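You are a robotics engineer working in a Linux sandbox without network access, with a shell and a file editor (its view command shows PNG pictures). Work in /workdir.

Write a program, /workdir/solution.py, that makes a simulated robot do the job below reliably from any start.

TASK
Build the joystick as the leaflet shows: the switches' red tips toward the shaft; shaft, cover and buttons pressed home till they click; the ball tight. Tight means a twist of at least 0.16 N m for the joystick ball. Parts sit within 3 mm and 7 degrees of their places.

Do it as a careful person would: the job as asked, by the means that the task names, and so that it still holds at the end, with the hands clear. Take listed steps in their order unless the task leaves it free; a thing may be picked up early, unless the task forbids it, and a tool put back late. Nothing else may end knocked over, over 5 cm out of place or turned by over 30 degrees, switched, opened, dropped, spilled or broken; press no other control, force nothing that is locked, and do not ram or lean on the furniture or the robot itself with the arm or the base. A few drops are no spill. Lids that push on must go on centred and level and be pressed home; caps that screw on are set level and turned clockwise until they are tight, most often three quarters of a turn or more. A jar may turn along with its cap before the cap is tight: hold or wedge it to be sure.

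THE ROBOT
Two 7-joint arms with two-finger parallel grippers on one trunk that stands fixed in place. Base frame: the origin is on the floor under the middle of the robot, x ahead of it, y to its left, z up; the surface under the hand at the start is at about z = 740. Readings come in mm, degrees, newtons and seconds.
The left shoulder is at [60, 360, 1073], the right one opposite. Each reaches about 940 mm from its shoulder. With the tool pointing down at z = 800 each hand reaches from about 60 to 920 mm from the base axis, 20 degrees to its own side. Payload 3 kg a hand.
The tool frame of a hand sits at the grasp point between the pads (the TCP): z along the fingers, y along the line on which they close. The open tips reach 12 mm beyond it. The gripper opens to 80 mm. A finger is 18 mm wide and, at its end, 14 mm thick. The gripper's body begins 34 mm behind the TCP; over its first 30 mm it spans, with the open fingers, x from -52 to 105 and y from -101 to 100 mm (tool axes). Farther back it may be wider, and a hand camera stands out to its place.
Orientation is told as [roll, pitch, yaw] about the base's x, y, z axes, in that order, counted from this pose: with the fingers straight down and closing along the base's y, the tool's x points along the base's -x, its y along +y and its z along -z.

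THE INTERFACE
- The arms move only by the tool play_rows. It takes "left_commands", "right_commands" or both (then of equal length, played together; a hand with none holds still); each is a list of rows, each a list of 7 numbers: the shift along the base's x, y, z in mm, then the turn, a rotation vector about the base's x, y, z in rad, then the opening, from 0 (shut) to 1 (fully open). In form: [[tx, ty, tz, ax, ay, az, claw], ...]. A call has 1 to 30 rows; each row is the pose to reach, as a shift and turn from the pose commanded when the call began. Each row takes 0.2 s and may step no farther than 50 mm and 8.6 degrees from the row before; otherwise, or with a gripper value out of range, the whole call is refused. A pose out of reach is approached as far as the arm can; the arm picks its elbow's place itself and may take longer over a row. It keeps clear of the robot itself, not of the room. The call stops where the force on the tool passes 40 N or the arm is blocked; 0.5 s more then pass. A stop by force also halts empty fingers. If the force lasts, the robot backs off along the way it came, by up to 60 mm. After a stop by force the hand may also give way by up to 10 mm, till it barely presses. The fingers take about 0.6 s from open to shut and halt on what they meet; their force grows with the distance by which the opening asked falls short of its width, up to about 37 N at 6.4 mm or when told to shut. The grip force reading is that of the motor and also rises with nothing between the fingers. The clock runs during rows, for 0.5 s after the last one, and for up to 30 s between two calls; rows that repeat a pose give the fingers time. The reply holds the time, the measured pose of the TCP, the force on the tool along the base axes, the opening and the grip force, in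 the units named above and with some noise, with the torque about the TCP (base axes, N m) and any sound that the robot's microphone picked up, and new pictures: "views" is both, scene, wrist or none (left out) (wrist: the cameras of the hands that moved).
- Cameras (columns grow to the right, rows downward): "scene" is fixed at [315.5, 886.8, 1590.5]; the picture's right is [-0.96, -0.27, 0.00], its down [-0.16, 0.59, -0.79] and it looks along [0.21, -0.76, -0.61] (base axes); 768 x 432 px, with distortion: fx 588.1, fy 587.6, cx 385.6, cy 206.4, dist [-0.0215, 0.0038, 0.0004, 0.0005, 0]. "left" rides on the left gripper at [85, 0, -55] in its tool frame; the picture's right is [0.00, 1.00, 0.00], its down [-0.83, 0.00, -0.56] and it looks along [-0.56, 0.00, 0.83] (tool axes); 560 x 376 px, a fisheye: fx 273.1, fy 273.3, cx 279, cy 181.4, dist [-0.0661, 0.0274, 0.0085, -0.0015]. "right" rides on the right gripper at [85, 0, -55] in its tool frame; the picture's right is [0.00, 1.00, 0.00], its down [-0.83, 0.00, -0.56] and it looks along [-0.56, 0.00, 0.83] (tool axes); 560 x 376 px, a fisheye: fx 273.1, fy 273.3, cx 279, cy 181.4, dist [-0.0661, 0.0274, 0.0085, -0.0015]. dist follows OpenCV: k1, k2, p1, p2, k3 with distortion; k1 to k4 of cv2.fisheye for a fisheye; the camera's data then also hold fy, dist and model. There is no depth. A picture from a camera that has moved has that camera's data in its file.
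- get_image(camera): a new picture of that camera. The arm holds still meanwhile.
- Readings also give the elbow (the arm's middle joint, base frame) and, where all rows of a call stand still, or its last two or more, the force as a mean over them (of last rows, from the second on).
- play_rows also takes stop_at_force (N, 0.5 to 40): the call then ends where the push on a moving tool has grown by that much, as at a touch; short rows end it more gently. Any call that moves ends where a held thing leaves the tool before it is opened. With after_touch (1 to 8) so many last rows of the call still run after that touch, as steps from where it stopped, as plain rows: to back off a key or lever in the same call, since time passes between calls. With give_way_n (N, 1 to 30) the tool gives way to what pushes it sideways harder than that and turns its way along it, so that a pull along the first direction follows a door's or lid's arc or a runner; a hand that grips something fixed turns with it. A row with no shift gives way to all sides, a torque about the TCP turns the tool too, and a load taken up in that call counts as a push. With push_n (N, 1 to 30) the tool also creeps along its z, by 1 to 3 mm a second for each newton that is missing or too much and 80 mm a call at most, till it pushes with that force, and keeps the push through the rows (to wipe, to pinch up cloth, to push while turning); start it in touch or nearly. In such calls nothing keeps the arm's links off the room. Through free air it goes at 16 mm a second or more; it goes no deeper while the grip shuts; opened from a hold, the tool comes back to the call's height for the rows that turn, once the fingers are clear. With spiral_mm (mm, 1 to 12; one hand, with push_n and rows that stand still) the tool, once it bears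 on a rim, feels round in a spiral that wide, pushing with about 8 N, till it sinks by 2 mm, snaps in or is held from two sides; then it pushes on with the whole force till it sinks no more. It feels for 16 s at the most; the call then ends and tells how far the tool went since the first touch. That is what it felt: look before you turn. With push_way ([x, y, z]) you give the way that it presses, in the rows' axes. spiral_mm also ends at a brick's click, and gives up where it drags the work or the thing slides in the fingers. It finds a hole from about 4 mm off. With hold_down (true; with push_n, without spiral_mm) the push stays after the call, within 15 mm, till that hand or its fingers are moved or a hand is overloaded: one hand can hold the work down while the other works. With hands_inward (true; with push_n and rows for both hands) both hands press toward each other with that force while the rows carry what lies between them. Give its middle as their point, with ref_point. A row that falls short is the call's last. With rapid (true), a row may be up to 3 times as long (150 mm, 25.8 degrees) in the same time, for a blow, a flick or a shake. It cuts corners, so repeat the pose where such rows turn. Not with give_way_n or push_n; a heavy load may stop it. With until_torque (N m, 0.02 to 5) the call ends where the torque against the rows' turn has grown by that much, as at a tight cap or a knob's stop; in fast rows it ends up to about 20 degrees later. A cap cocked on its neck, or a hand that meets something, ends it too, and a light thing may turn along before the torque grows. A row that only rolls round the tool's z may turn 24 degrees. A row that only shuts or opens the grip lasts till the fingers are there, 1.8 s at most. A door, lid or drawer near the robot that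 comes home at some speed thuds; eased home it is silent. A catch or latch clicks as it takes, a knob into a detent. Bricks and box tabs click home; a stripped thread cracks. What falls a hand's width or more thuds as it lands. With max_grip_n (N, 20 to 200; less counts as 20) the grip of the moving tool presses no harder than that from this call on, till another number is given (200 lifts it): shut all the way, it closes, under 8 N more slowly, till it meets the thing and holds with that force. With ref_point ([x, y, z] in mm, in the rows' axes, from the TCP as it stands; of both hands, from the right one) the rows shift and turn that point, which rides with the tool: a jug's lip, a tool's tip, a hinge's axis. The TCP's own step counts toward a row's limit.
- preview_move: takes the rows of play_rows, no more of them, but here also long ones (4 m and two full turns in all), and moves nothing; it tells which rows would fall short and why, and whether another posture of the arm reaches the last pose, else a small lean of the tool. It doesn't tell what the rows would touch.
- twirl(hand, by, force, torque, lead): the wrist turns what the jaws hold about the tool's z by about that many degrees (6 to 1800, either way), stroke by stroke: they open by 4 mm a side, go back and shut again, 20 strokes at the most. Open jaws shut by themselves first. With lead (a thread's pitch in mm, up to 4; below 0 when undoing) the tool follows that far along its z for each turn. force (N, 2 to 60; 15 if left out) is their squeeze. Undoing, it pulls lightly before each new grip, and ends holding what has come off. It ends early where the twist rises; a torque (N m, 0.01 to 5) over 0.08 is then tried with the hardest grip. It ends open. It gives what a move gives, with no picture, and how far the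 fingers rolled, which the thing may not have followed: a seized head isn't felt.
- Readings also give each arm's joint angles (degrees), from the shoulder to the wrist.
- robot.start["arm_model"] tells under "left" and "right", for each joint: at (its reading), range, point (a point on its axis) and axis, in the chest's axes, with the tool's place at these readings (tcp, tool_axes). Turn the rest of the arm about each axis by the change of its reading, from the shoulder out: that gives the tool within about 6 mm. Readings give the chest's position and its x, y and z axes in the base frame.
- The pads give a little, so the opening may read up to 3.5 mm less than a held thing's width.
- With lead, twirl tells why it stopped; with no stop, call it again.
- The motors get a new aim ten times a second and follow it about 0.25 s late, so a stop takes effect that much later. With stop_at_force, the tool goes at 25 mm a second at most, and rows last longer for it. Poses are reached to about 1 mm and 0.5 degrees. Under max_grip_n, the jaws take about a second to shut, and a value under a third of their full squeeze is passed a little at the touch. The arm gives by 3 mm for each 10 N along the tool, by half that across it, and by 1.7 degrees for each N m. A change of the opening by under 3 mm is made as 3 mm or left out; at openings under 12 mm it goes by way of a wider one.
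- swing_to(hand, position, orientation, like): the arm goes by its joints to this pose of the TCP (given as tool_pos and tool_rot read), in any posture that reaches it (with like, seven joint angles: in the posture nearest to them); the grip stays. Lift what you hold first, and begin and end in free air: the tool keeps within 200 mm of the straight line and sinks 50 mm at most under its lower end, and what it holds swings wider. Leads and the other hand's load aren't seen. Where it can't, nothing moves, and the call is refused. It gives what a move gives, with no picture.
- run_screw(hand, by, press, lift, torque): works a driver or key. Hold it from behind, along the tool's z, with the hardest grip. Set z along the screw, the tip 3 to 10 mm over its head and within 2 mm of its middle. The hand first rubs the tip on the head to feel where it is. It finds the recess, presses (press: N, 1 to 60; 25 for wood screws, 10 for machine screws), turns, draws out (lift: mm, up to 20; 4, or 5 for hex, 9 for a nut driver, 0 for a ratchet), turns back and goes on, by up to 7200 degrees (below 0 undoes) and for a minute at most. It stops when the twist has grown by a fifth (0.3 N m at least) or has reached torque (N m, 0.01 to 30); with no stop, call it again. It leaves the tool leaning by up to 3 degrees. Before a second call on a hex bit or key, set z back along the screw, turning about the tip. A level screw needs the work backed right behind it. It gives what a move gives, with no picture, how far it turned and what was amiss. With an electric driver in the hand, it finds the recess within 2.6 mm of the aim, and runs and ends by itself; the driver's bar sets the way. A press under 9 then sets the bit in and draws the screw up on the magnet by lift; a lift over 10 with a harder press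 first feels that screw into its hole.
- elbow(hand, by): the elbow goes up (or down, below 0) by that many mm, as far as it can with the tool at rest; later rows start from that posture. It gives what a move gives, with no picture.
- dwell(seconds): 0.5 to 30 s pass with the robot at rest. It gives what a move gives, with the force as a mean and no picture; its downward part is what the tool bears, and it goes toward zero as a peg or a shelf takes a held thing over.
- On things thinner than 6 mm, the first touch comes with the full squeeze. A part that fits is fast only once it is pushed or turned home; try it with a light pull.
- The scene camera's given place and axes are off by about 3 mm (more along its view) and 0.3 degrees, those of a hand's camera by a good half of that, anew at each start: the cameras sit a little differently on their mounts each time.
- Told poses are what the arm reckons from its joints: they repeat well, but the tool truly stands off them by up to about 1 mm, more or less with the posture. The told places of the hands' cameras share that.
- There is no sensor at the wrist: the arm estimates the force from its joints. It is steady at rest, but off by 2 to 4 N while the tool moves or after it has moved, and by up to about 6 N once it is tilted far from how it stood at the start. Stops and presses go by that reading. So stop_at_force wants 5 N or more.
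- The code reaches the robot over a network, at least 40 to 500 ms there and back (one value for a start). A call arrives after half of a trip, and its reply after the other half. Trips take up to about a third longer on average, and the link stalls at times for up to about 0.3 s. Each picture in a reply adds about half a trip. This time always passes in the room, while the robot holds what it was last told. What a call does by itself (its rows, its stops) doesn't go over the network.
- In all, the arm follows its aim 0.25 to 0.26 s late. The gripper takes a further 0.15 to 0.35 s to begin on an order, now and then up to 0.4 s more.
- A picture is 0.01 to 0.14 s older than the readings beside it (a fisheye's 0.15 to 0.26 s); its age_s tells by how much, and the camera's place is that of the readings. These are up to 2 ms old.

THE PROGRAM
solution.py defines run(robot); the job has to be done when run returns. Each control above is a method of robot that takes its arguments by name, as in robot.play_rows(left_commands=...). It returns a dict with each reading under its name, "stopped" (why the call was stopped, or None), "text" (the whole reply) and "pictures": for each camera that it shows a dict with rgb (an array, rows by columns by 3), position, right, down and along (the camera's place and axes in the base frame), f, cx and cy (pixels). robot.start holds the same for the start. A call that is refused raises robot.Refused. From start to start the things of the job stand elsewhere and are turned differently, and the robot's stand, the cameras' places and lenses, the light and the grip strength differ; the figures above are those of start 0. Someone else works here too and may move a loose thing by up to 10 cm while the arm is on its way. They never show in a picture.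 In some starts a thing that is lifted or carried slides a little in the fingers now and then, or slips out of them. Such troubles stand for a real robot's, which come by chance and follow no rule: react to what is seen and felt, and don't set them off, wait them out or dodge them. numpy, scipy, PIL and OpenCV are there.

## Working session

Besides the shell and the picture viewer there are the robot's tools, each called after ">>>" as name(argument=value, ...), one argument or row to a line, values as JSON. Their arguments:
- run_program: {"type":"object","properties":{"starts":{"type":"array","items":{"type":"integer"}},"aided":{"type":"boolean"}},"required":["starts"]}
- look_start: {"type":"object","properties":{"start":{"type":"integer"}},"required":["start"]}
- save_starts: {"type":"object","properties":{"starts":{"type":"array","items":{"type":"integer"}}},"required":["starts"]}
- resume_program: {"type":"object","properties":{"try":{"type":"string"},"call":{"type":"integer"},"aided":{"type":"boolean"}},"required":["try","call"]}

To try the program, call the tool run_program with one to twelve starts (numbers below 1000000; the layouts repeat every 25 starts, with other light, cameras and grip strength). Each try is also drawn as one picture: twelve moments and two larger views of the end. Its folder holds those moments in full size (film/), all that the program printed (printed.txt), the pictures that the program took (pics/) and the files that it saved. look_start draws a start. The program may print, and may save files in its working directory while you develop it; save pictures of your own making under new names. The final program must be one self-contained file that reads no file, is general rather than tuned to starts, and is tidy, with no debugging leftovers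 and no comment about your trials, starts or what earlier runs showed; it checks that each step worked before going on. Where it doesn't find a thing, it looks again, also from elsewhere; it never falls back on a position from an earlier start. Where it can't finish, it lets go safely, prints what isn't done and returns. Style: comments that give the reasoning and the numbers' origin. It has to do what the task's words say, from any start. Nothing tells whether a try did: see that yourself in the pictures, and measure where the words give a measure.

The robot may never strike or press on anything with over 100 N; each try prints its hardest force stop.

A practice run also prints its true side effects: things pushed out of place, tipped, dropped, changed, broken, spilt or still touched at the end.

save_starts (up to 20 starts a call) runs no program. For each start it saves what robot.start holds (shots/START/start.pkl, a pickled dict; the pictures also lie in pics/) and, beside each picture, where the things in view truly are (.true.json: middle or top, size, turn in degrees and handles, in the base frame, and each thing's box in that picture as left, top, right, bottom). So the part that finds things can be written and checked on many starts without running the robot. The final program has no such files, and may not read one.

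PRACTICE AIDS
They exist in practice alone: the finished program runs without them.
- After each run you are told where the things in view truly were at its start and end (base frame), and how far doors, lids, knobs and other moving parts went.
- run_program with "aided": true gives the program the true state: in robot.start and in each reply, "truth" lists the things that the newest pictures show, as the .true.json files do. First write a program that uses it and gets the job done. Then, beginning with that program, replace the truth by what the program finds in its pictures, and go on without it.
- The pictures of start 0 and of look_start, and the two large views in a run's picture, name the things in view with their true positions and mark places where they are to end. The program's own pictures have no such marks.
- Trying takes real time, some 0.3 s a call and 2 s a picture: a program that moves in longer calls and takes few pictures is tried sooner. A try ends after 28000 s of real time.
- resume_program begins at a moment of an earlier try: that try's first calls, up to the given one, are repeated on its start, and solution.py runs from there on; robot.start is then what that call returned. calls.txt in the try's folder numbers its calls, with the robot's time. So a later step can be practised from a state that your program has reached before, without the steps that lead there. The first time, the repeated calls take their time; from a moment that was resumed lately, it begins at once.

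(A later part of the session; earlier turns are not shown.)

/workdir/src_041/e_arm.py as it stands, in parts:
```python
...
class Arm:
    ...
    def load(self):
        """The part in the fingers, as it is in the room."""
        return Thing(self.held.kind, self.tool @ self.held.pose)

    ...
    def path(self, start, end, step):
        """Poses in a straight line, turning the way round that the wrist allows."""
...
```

View /workdir/runs/041_start115/film.png

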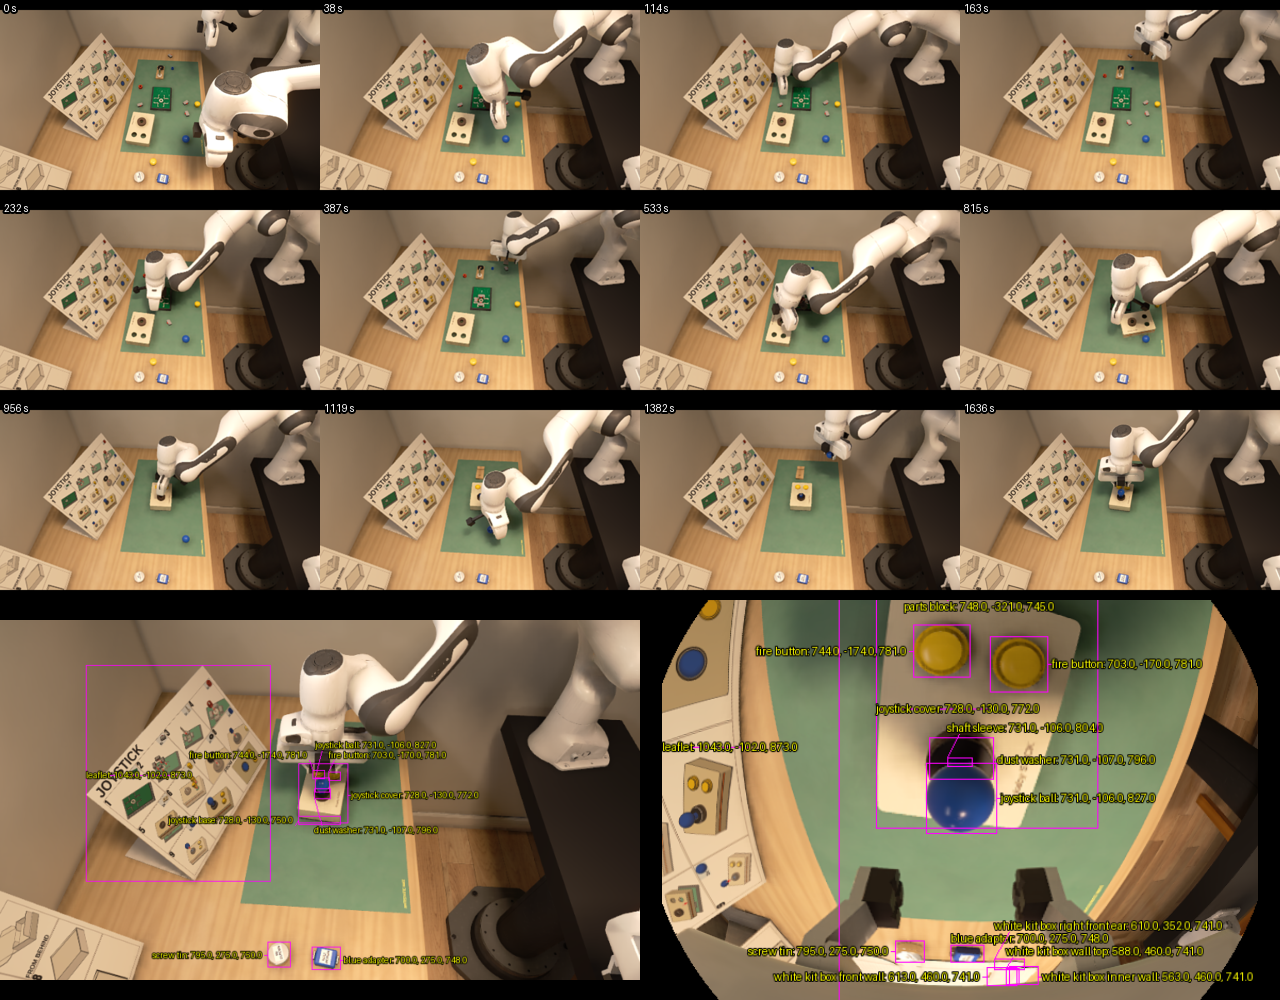

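View /workdir/runs/041_start113/film.png

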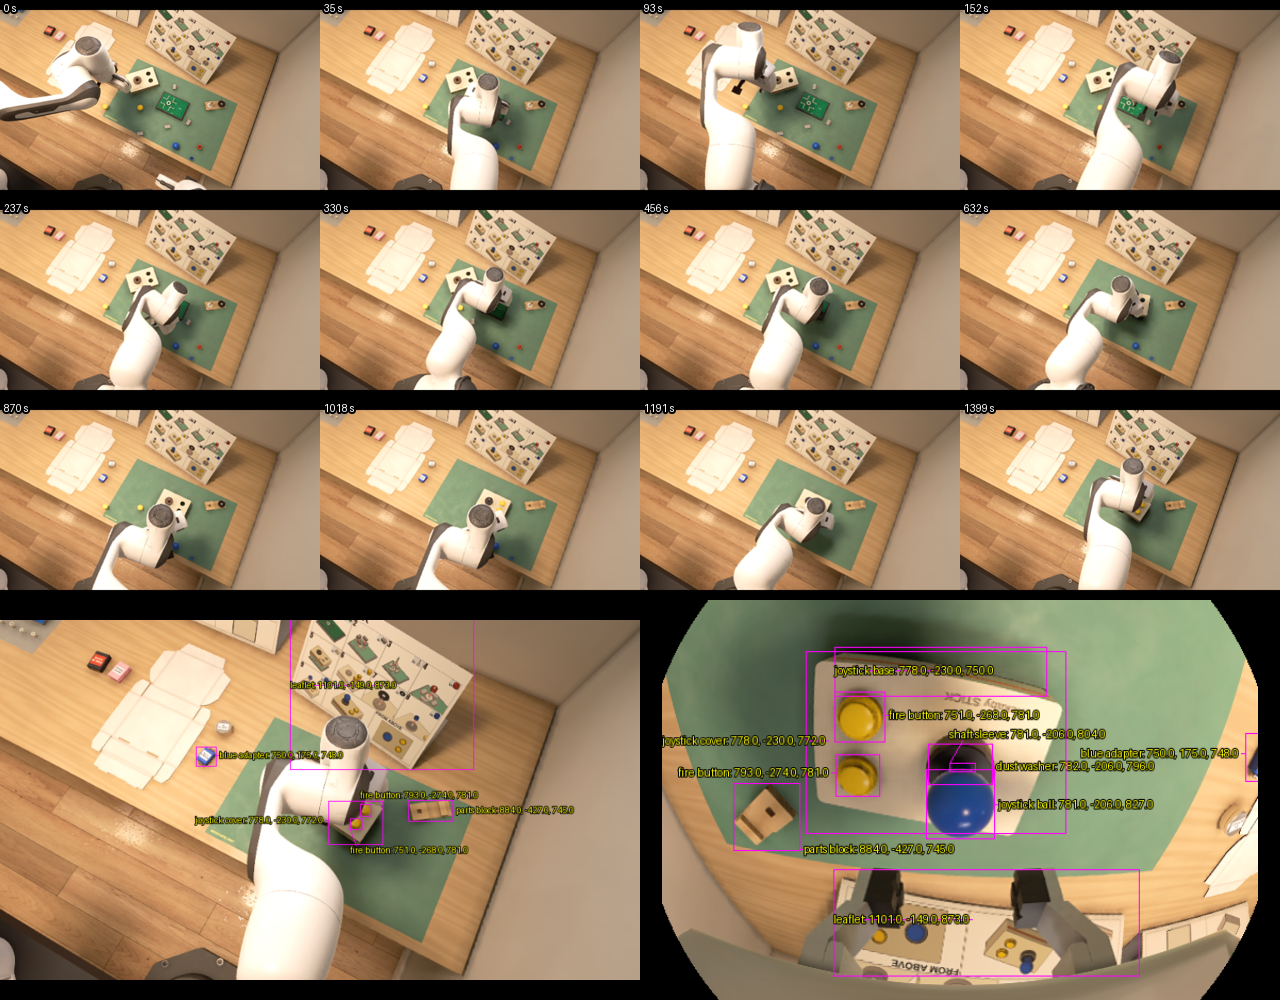

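```bash
cd /workdir; ls runs/041_start115/pics | head -8; ls runs/041_start115/pics | wc -l; sed -n 1,60p dev/pv.py; cat runs/041_start115/pics/$(ls runs/041_start115/pics | grep json | sed -n 20p) | head -40
```

```text
000_left.json
000_left.png
000_right.json
000_right.png
000_scene.json
000_scene.png
007_right.json
007_right.png
294
import sys; sys.path.insert(0,'/workdir/dev')
from g1 import *
import json
CAM=Pose(np.array([[0,1,0],[-0.83,0,-0.56],[-0.56,0,0.83]]).T,CAMERA)
u,_,vt=np.linalg.svd(CAM.R); CAM.R=u@vt
def calls(d): return sorted(int(os.path.basename(f).split('_')[0]) for f in glob.glob(f'/workdir/runs/{d}/pics/*_right.json'))
def pv(d,n,w=80):
    f=f'/workdir/runs/{d}/pics/{n:03d}_right'
    p=json.load(open(f+'.json')); p['rgb']=cv2.imread(f+'.png')[...,::-1]
    v=View(p,Pose(),Pose(),w); v.tool=v.told@CAM.inverse; v.n=n; return v
def groups(d):
    out=[]
    for n in calls(d):
        p=json.load(open(f'/workdir/runs/{d}/pics/{n:03d}_right.json')); out.append((n,p['position']))
    return out
{"position": [893.0, -56.6, 868.8], "right": [0.4024, -0.9155, 0.0018], "down": [-0.8876, -0.3896, 0.2459], "along": [-0.2245, -0.1005, -0.9693], "f": 273.1, "cx": 279.0, "cy": 181.4, "fy": 273.3, "dist": [-0.0661, 0.0274, 0.0085, -0.0015], "model": "fisheye", "age_s": 0.169}
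```

```bash
cd /workdir; sed -n 1,260p solution.py
```

```text
"""Builds the joystick kit in the order of its leaflet.

The right hand does the assembly; the left one only fetches what the right cannot reach.
Every part is found in the hand cameras by fitting its edges, is felt into its seat, and is
checked there by its click, its twist or a picture. After any trouble the table is surveyed
anew and what has fallen is stood up. Lengths are in mm, angles in degrees.
"""
from collections import namedtuple
from dataclasses import dataclass, field, replace
from functools import lru_cache
from itertools import islice, product

import cv2
import numpy as np
from scipy import ndimage
from scipy.spatial.transform import Rotation

# ------------------------------------------------------------------------------ geometry

X, Y, Z = np.eye(3)


def unit(v):
    return v / (np.linalg.norm(v, axis=-1, keepdims=True) + 1e-12)


def lattice(*ranges):
    return np.array(list(product(*ranges)))


def wrap(angle, period=360):
    return (angle + period / 2) % period - period / 2


def turn(axis, angle):
    return Rotation.from_rotvec(np.radians(angle) * np.asarray(axis, float)).as_matrix()


def bearing(v):
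    return np.degrees(np.arctan2(v[1], v[0]))


def apart(a, b):
    """Distance of two points, seen from above."""
    return np.hypot(a[0] - b[0], a[1] - b[1])


class Pose:
    """A rotation R and a position p. `a @ b` chains poses, `a @ points` maps points."""

    def __init__(self, R=np.eye(3), p=(0, 0, 0)):
        self.R, self.p = R, np.array(p, float)

    def __matmul__(self, other):
        if isinstance(other, Pose):
            return Pose(self.R @ other.R, self.R @ other.p + self.p)
        return np.asarray(other, float) @ self.R.T + self.p

    def __add__(self, shift):
        return Pose(self.R, self.p + shift)

    @property
    def inverse(self):
        return Pose(self.R.T, -self.p @ self.R)

    @property
    def yaw(self):
        return bearing(self.R[:, 0])

    @property
    def tilt(self):
        return np.degrees(np.arccos(np.clip(self.R[2, 2], -1, 1)))

    def at_height(self, z):
        return Pose(self.R, (*self.p[:2], z))

    def stepped(self, step, about):
        """This pose shifted by step[:3] and turned by the rotation vector step[3:]."""
        Q = Rotation.from_rotvec(step[3:]).as_matrix()
        return Pose(Q @ self.R, Q @ (self.p - about) + about + step[:3])

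    def turned(self, axis, angle, about):
        return self.stepped(np.r_[0, 0, 0, np.radians(angle) * axis], about)

    def step_to(self, other):
        return np.r_[other.p - self.p, Rotation.from_matrix(other.R @ self.R.T).as_rotvec()]


def upright(x=0, y=0, z=0, yaw=0):
    return Pose(turn(Z, yaw), (x, y, z))


@dataclass
class Solid:
    """A box or a cylinder along z: half its size in x and y, and its span in z."""
    half: tuple
    span: tuple
    at: tuple = (0, 0)
    round: bool = False

    def hides(self, start, eye, grow=0.0):
        """Which of the lines of sight from `start` to `eye` pass through the solid."""
        o = start - (*self.at, sum(self.span) / 2)
        d = unit(eye - start) + 1e-9
        half = np.array([*self.half, (self.span[1] - self.span[0]) / 2]) + grow
        near, far = -o / d - half / abs(d), -o / d + half / abs(d)
        if self.round:
            a = d[:, 0] ** 2 + d[:, 1] ** 2
            middle = -(o[:, 0] * d[:, 0] + o[:, 1] * d[:, 1]) / a
            chord = middle ** 2 - (o[:, 0] ** 2 + o[:, 1] ** 2 - half[0] ** 2) / a
            chord = np.sign(chord) * np.sqrt(abs(chord))
            near[:, 0], far[:, 0] = middle - chord, middle + chord
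        return far.min(1) > np.maximum(near.max(1), 0) + 0.5

    def holds(self, points):
        """Which of the points lie in the solid's box."""
        return (np.all(abs(points[:, :2] - self.at) < self.half, 1)
                & (points[:, 2] > self.span[0]) & (points[:, 2] < self.span[1]))

    def skin(self, pitch):
        """Points on the surface, about `pitch` apart."""
        def spread(lo, hi):
            return np.linspace(lo, hi, int(np.ceil((hi - lo) / pitch)) + 1)
        x, y, z = np.meshgrid(spread(-self.half[0], self.half[0]),
                              spread(-self.half[1], self.half[1]), spread(*self.span))
        outer = np.ones(x.shape, bool)
        outer[1:-1, 1:-1, 1:-1] = False
        x, y, z = x[outer], y[outer], z[outer]
        if self.round:
            squeeze = np.maximum(abs(x), abs(y)) / (np.hypot(x, y) + 1e-9)
            x, y = x * squeeze, y * squeeze
        return np.c_[x + self.at[0], y + self.at[1], z]


def box(half_x, half_y, z0, z1, x=0, y=0):
    return Solid((half_x, half_y), (z0, z1), (x, y))


def drum(r, z0, z1, x=0, y=0):
    return Solid((r, r), (z0, z1), (x, y), True)


def hand_solids(opening):
    """The gripper in its tool frame, from the data sheet and from the other hand's camera:
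    six solids for the fingers, then the body, the drive behind it, the camera and the wrist."""
    fingers = [box(half_x, depth / 2, z0, z1, y=side * (opening + depth) / 2)
               for side in (-1, 1)
               for half_x, depth, z0, z1 in ((9.5, 14, -6, 12), (11, 21, -16, -6),
                                             (11, 27, -35, -16))]
    return fingers + [box(23, 103, -60, -34), box(32, 103, -130, -60),
                      box(14, 20, -82, -44, x=-41), box(22, 16, -85, -42, x=92),
                      drum(50, -260, -130)]


# --------------------------------------------------------------------------- the kit's parts
# Sizes were measured on the kit with the hand cameras. A part's frame has its origin in the
# middle of its underside, and z up as it sits in the finished joystick.

# Colour mixes (R, G, B) that are high on a part and low on the mat and on the wooden top.
ANY = (0, 0, 0)  # no colour of its own: any change counts as an edge
WHITE, GREEN, DARK = (1, 0, 0), (0, 1, 0), (-0.6, -0.6, 0)
RED, YELLOW, BLUE = (0.8, -1, 0), (0.4, 0.4, -1.2), (-0.5, -0.7, 0.7)

# Ranges of log(R/G), log(B/G) and log(G), each less that of the mat in the same picture, so that
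# neither the light nor a camera's colour cast counts.
COLOURS = {
    'mat': ((-0.13, 0.13), (-0.12, 0.13), (-9, 9)),
    'wood': ((0.13, 0.6), (-0.3, -0.03), (-9, 9)),
    'board': ((-9, -0.22), (-9, 0), (-9, 9)),
    'grey': ((0.12, 0.4), (0.04, 0.3), (-1.3, 9)),
    'steel': ((0.12, 0.4), (0.04, 0.3), (-0.42, 9)),
    'cream': ((0.03, 0.4), (-0.05, 0.3), (-0.6, 9)),
    'black': ((0.1, 0.55), (-0.1, 0.35), (-9, -0.1)),
    'brown': ((0.3, 0.7), (-0.15, 0.35), (-9, 0.12)),
    'sooty': ((0, 0.7), (-0.2, 0.5), (-9, -0.42)),
    'red': ((0.48, 9), (-0.5, 0.4), (-9, 9)),
    'yellow': ((0, 0.7), (-9, -0.24), (-9, 9)),
    'blue': ((-9, 0.3), (0.33, 9), (-9, 9)),
}


def edge_rows(points, along, face_a, face_b, tone, crease):
    """Edge samples: place, direction, the normals of the two faces that meet there, the colour
    inside the outline, and whether the edge also shows where both faces are in view."""
    columns = (points, along, face_a, face_b, tone, [crease])
    return np.hstack([np.broadcast_to(c, (len(points), np.shape(c)[-1])) for c in columns])


def line(a, b, face_a, face_b, tone=ANY, crease=False, trim=1.5):
    a, b = np.array(a, float), np.array(b, float)
    length = np.linalg.norm(b - a)
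    t = np.linspace(trim, length - trim, int(np.clip(length / 2, 3, 16)))
    return edge_rows(a + t[:, None] * unit(b - a), unit(b - a), face_a, face_b, tone, crease)


def frame(half_x, half_y, z, tone=ANY, crease=False, x=0, y=0, face=1, trim=1.5, wall=1):
    """The four edges of a box's top (face 1) or bottom (-1), or of a square hole (wall -1)."""
    middle = np.array([x, y, z])
    return np.vstack([line(middle + s * out * a - along * b, middle + s * out * a + along * b,
                           wall * s * out, face * Z, tone, crease, trim)
                      for out, along, a, b in ((X, Y, half_x, half_y), (Y, X, half_y, half_x))
                      for s in (-1, 1)])


def rim(r, z, tone=ANY, crease=False, x=0, y=0, face=1, wall=1):
    """The edge of a cylinder's top (face 1) or bottom (-1), or of a bore (wall -1)."""
    a = np.linspace(0, 2 * np.pi, int(np.clip(3 * r, 16, 48)), endpoint=False)
    out = np.c_[np.cos(a), np.sin(a), 0 * a]
    return edge_rows(out * r + (x, y, z), np.cross(Z, out), wall * out, face * Z, tone, crease)


def dots(r, z, x=0, y=0):
    """Points in a circle on a level face, at which its colour is checked."""
    a = np.radians(np.arange(0, 360, 30))
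    return np.c_[x + r * np.cos(a), y + r * np.sin(a), np.full(12, z + 0.5)]


def ring_edges(r, bore, height, tone):
    return [edges for z, face in ((height, 1), (0, -1))
            for edges in (rim(r, z, tone, face=face), rim(bore, z, ANY, True, face=face, wall=-1))]


@dataclass(eq=False)
class Kind:
    """What a part looks like and how much room it takes."""
    name: str
    solids: list
    edges: list
    # The patch of one colour by which the part is noticed: its place and radius, the mix of
    # logarithms of R, G and B in which it stands out, and half of how much it usually does.
    spot: tuple
    marks: list  # (colour, points on the part that have it)
    flanks: list = field(default_factory=list)  # (radius, z0, z1, tone) of its round sides
    sphere: tuple = None  # (radius, z of the middle, tone)
    symmetry: float = 0  # it looks the same after this turn about z; 0: after any turn
    count: int = 1

    def __post_init__(self):
        self.edges = np.vstack(self.edges) if self.edges else np.zeros((0, 16))
        self.skin = np.vstack([solid.skin(3) for solid in self.solids])
        self.middle = (self.skin.min(0) + self.skin.max(0)) / 2
        self.radius = np.linalg.norm(self.skin[:, :2] - self.middle[:2], axis=1).max()

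    def outline(self, eye):
        """The edges that show from `eye`, in the part's frame: place, direction, outward
        direction and tone."""
        sight = unit(eye - self.edges[:, :3])
        a, b = self.edges[:, 6:9], self.edges[:, 9:12]
        a_seen, b_seen = (np.sum(n * sight, 1) > 0.05 for n in (a, b))
        crease = a_seen & b_seen
        rows = np.c_[self.edges[:, :6], a + b, self.edges[:, 12:15] * ~crease[:, None]]
        rows = [rows[(a_seen ^ b_seen) | (crease & (self.edges[:, 15] > 0))]]
        level = np.hypot(eye[0], eye[1])
        for r, z0, z1, tone in self.flanks:
            if level > r + 0.3 * abs(eye[2]):
                for side in (-1, 1):
                    out = turn(Z, bearing(eye) + side * np.degrees(np.arccos(r / level))) @ X
                    rows.append([[*(out * r + Z * z), *Z, *out, *tone]
                                 for z in np.linspace(z0 + 1, z1 - 1, int(min(12, (z1 - z0) / 2)))])
        if self.sphere:
```

```bash
cd /workdir; cat > dev/t70.py <<'EOF'
import glob, json, os, sys, cv2, numpy as np
def proj(p,P):
    d=np.array(P)-p['position']; c=np.array([d@p['right'],d@p['down'],d@p['along']])
    if c[2]<20: return None,None
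    K=np.array([[p['f'],0,p['cx']],[0,p['fy'],p['cy']],[0,0,1]])
    uv,_=cv2.fisheye.projectPoints(c.reshape(1,1,3),np.zeros(3),np.zeros(3),K,np.array(p['dist'],float))
    return uv.ravel(),np.linalg.norm(c)
run,x,y=sys.argv[1],float(sys.argv[2]),float(sys.argv[3])
tiles=[]
for f in sorted(glob.glob(f'runs/{run}/pics/*_right.json')):
    p=json.load(open(f)); uv,r=proj(p,(x,y,762))
    if uv is None or r>260 or not(60<uv[0]<500 and 40<uv[1]<300): continue
    im=cv2.imread(f[:-5]+'.png'); h=int(55*273/r)
    t=cv2.getRectSubPix(im,(2*h,2*h),tuple(map(float,uv))); t=cv2.resize(t,(150,150),interpolation=cv2.INTER_CUBIC)
    cv2.putText(t,os.path.basename(f)[:3],(2,12),0,0.45,(255,0,255),1); tiles.append(t)
tiles=tiles[:int(sys.argv[4])] if len(sys.argv)>4 else tiles
while len(tiles)%10: tiles.append(np.zeros_like(tiles[0]))
cv2.imwrite(f'/tmp/m_{run}.png',np.vstack([np.hstack(tiles[i:i+10]) for i in range(0,len(tiles),10)]))
EOF
python dev/t70.py 041_start115 731 -106 50; python dev/t70.py 041_start116 681 -205 30; python dev/t70.py 041_start114 731 -206 30;  python dev/t70.py 041_start117 731 -106 30; python - <<'EOF'
import cv2,numpy as np
cv2.imwrite('/tmp/m_3.png',np.vstack([cv2.imread(f'/tmp/m_041_start{s}.png') for s in (114,116,117)]))
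EOF
```

```text
(no output)
```

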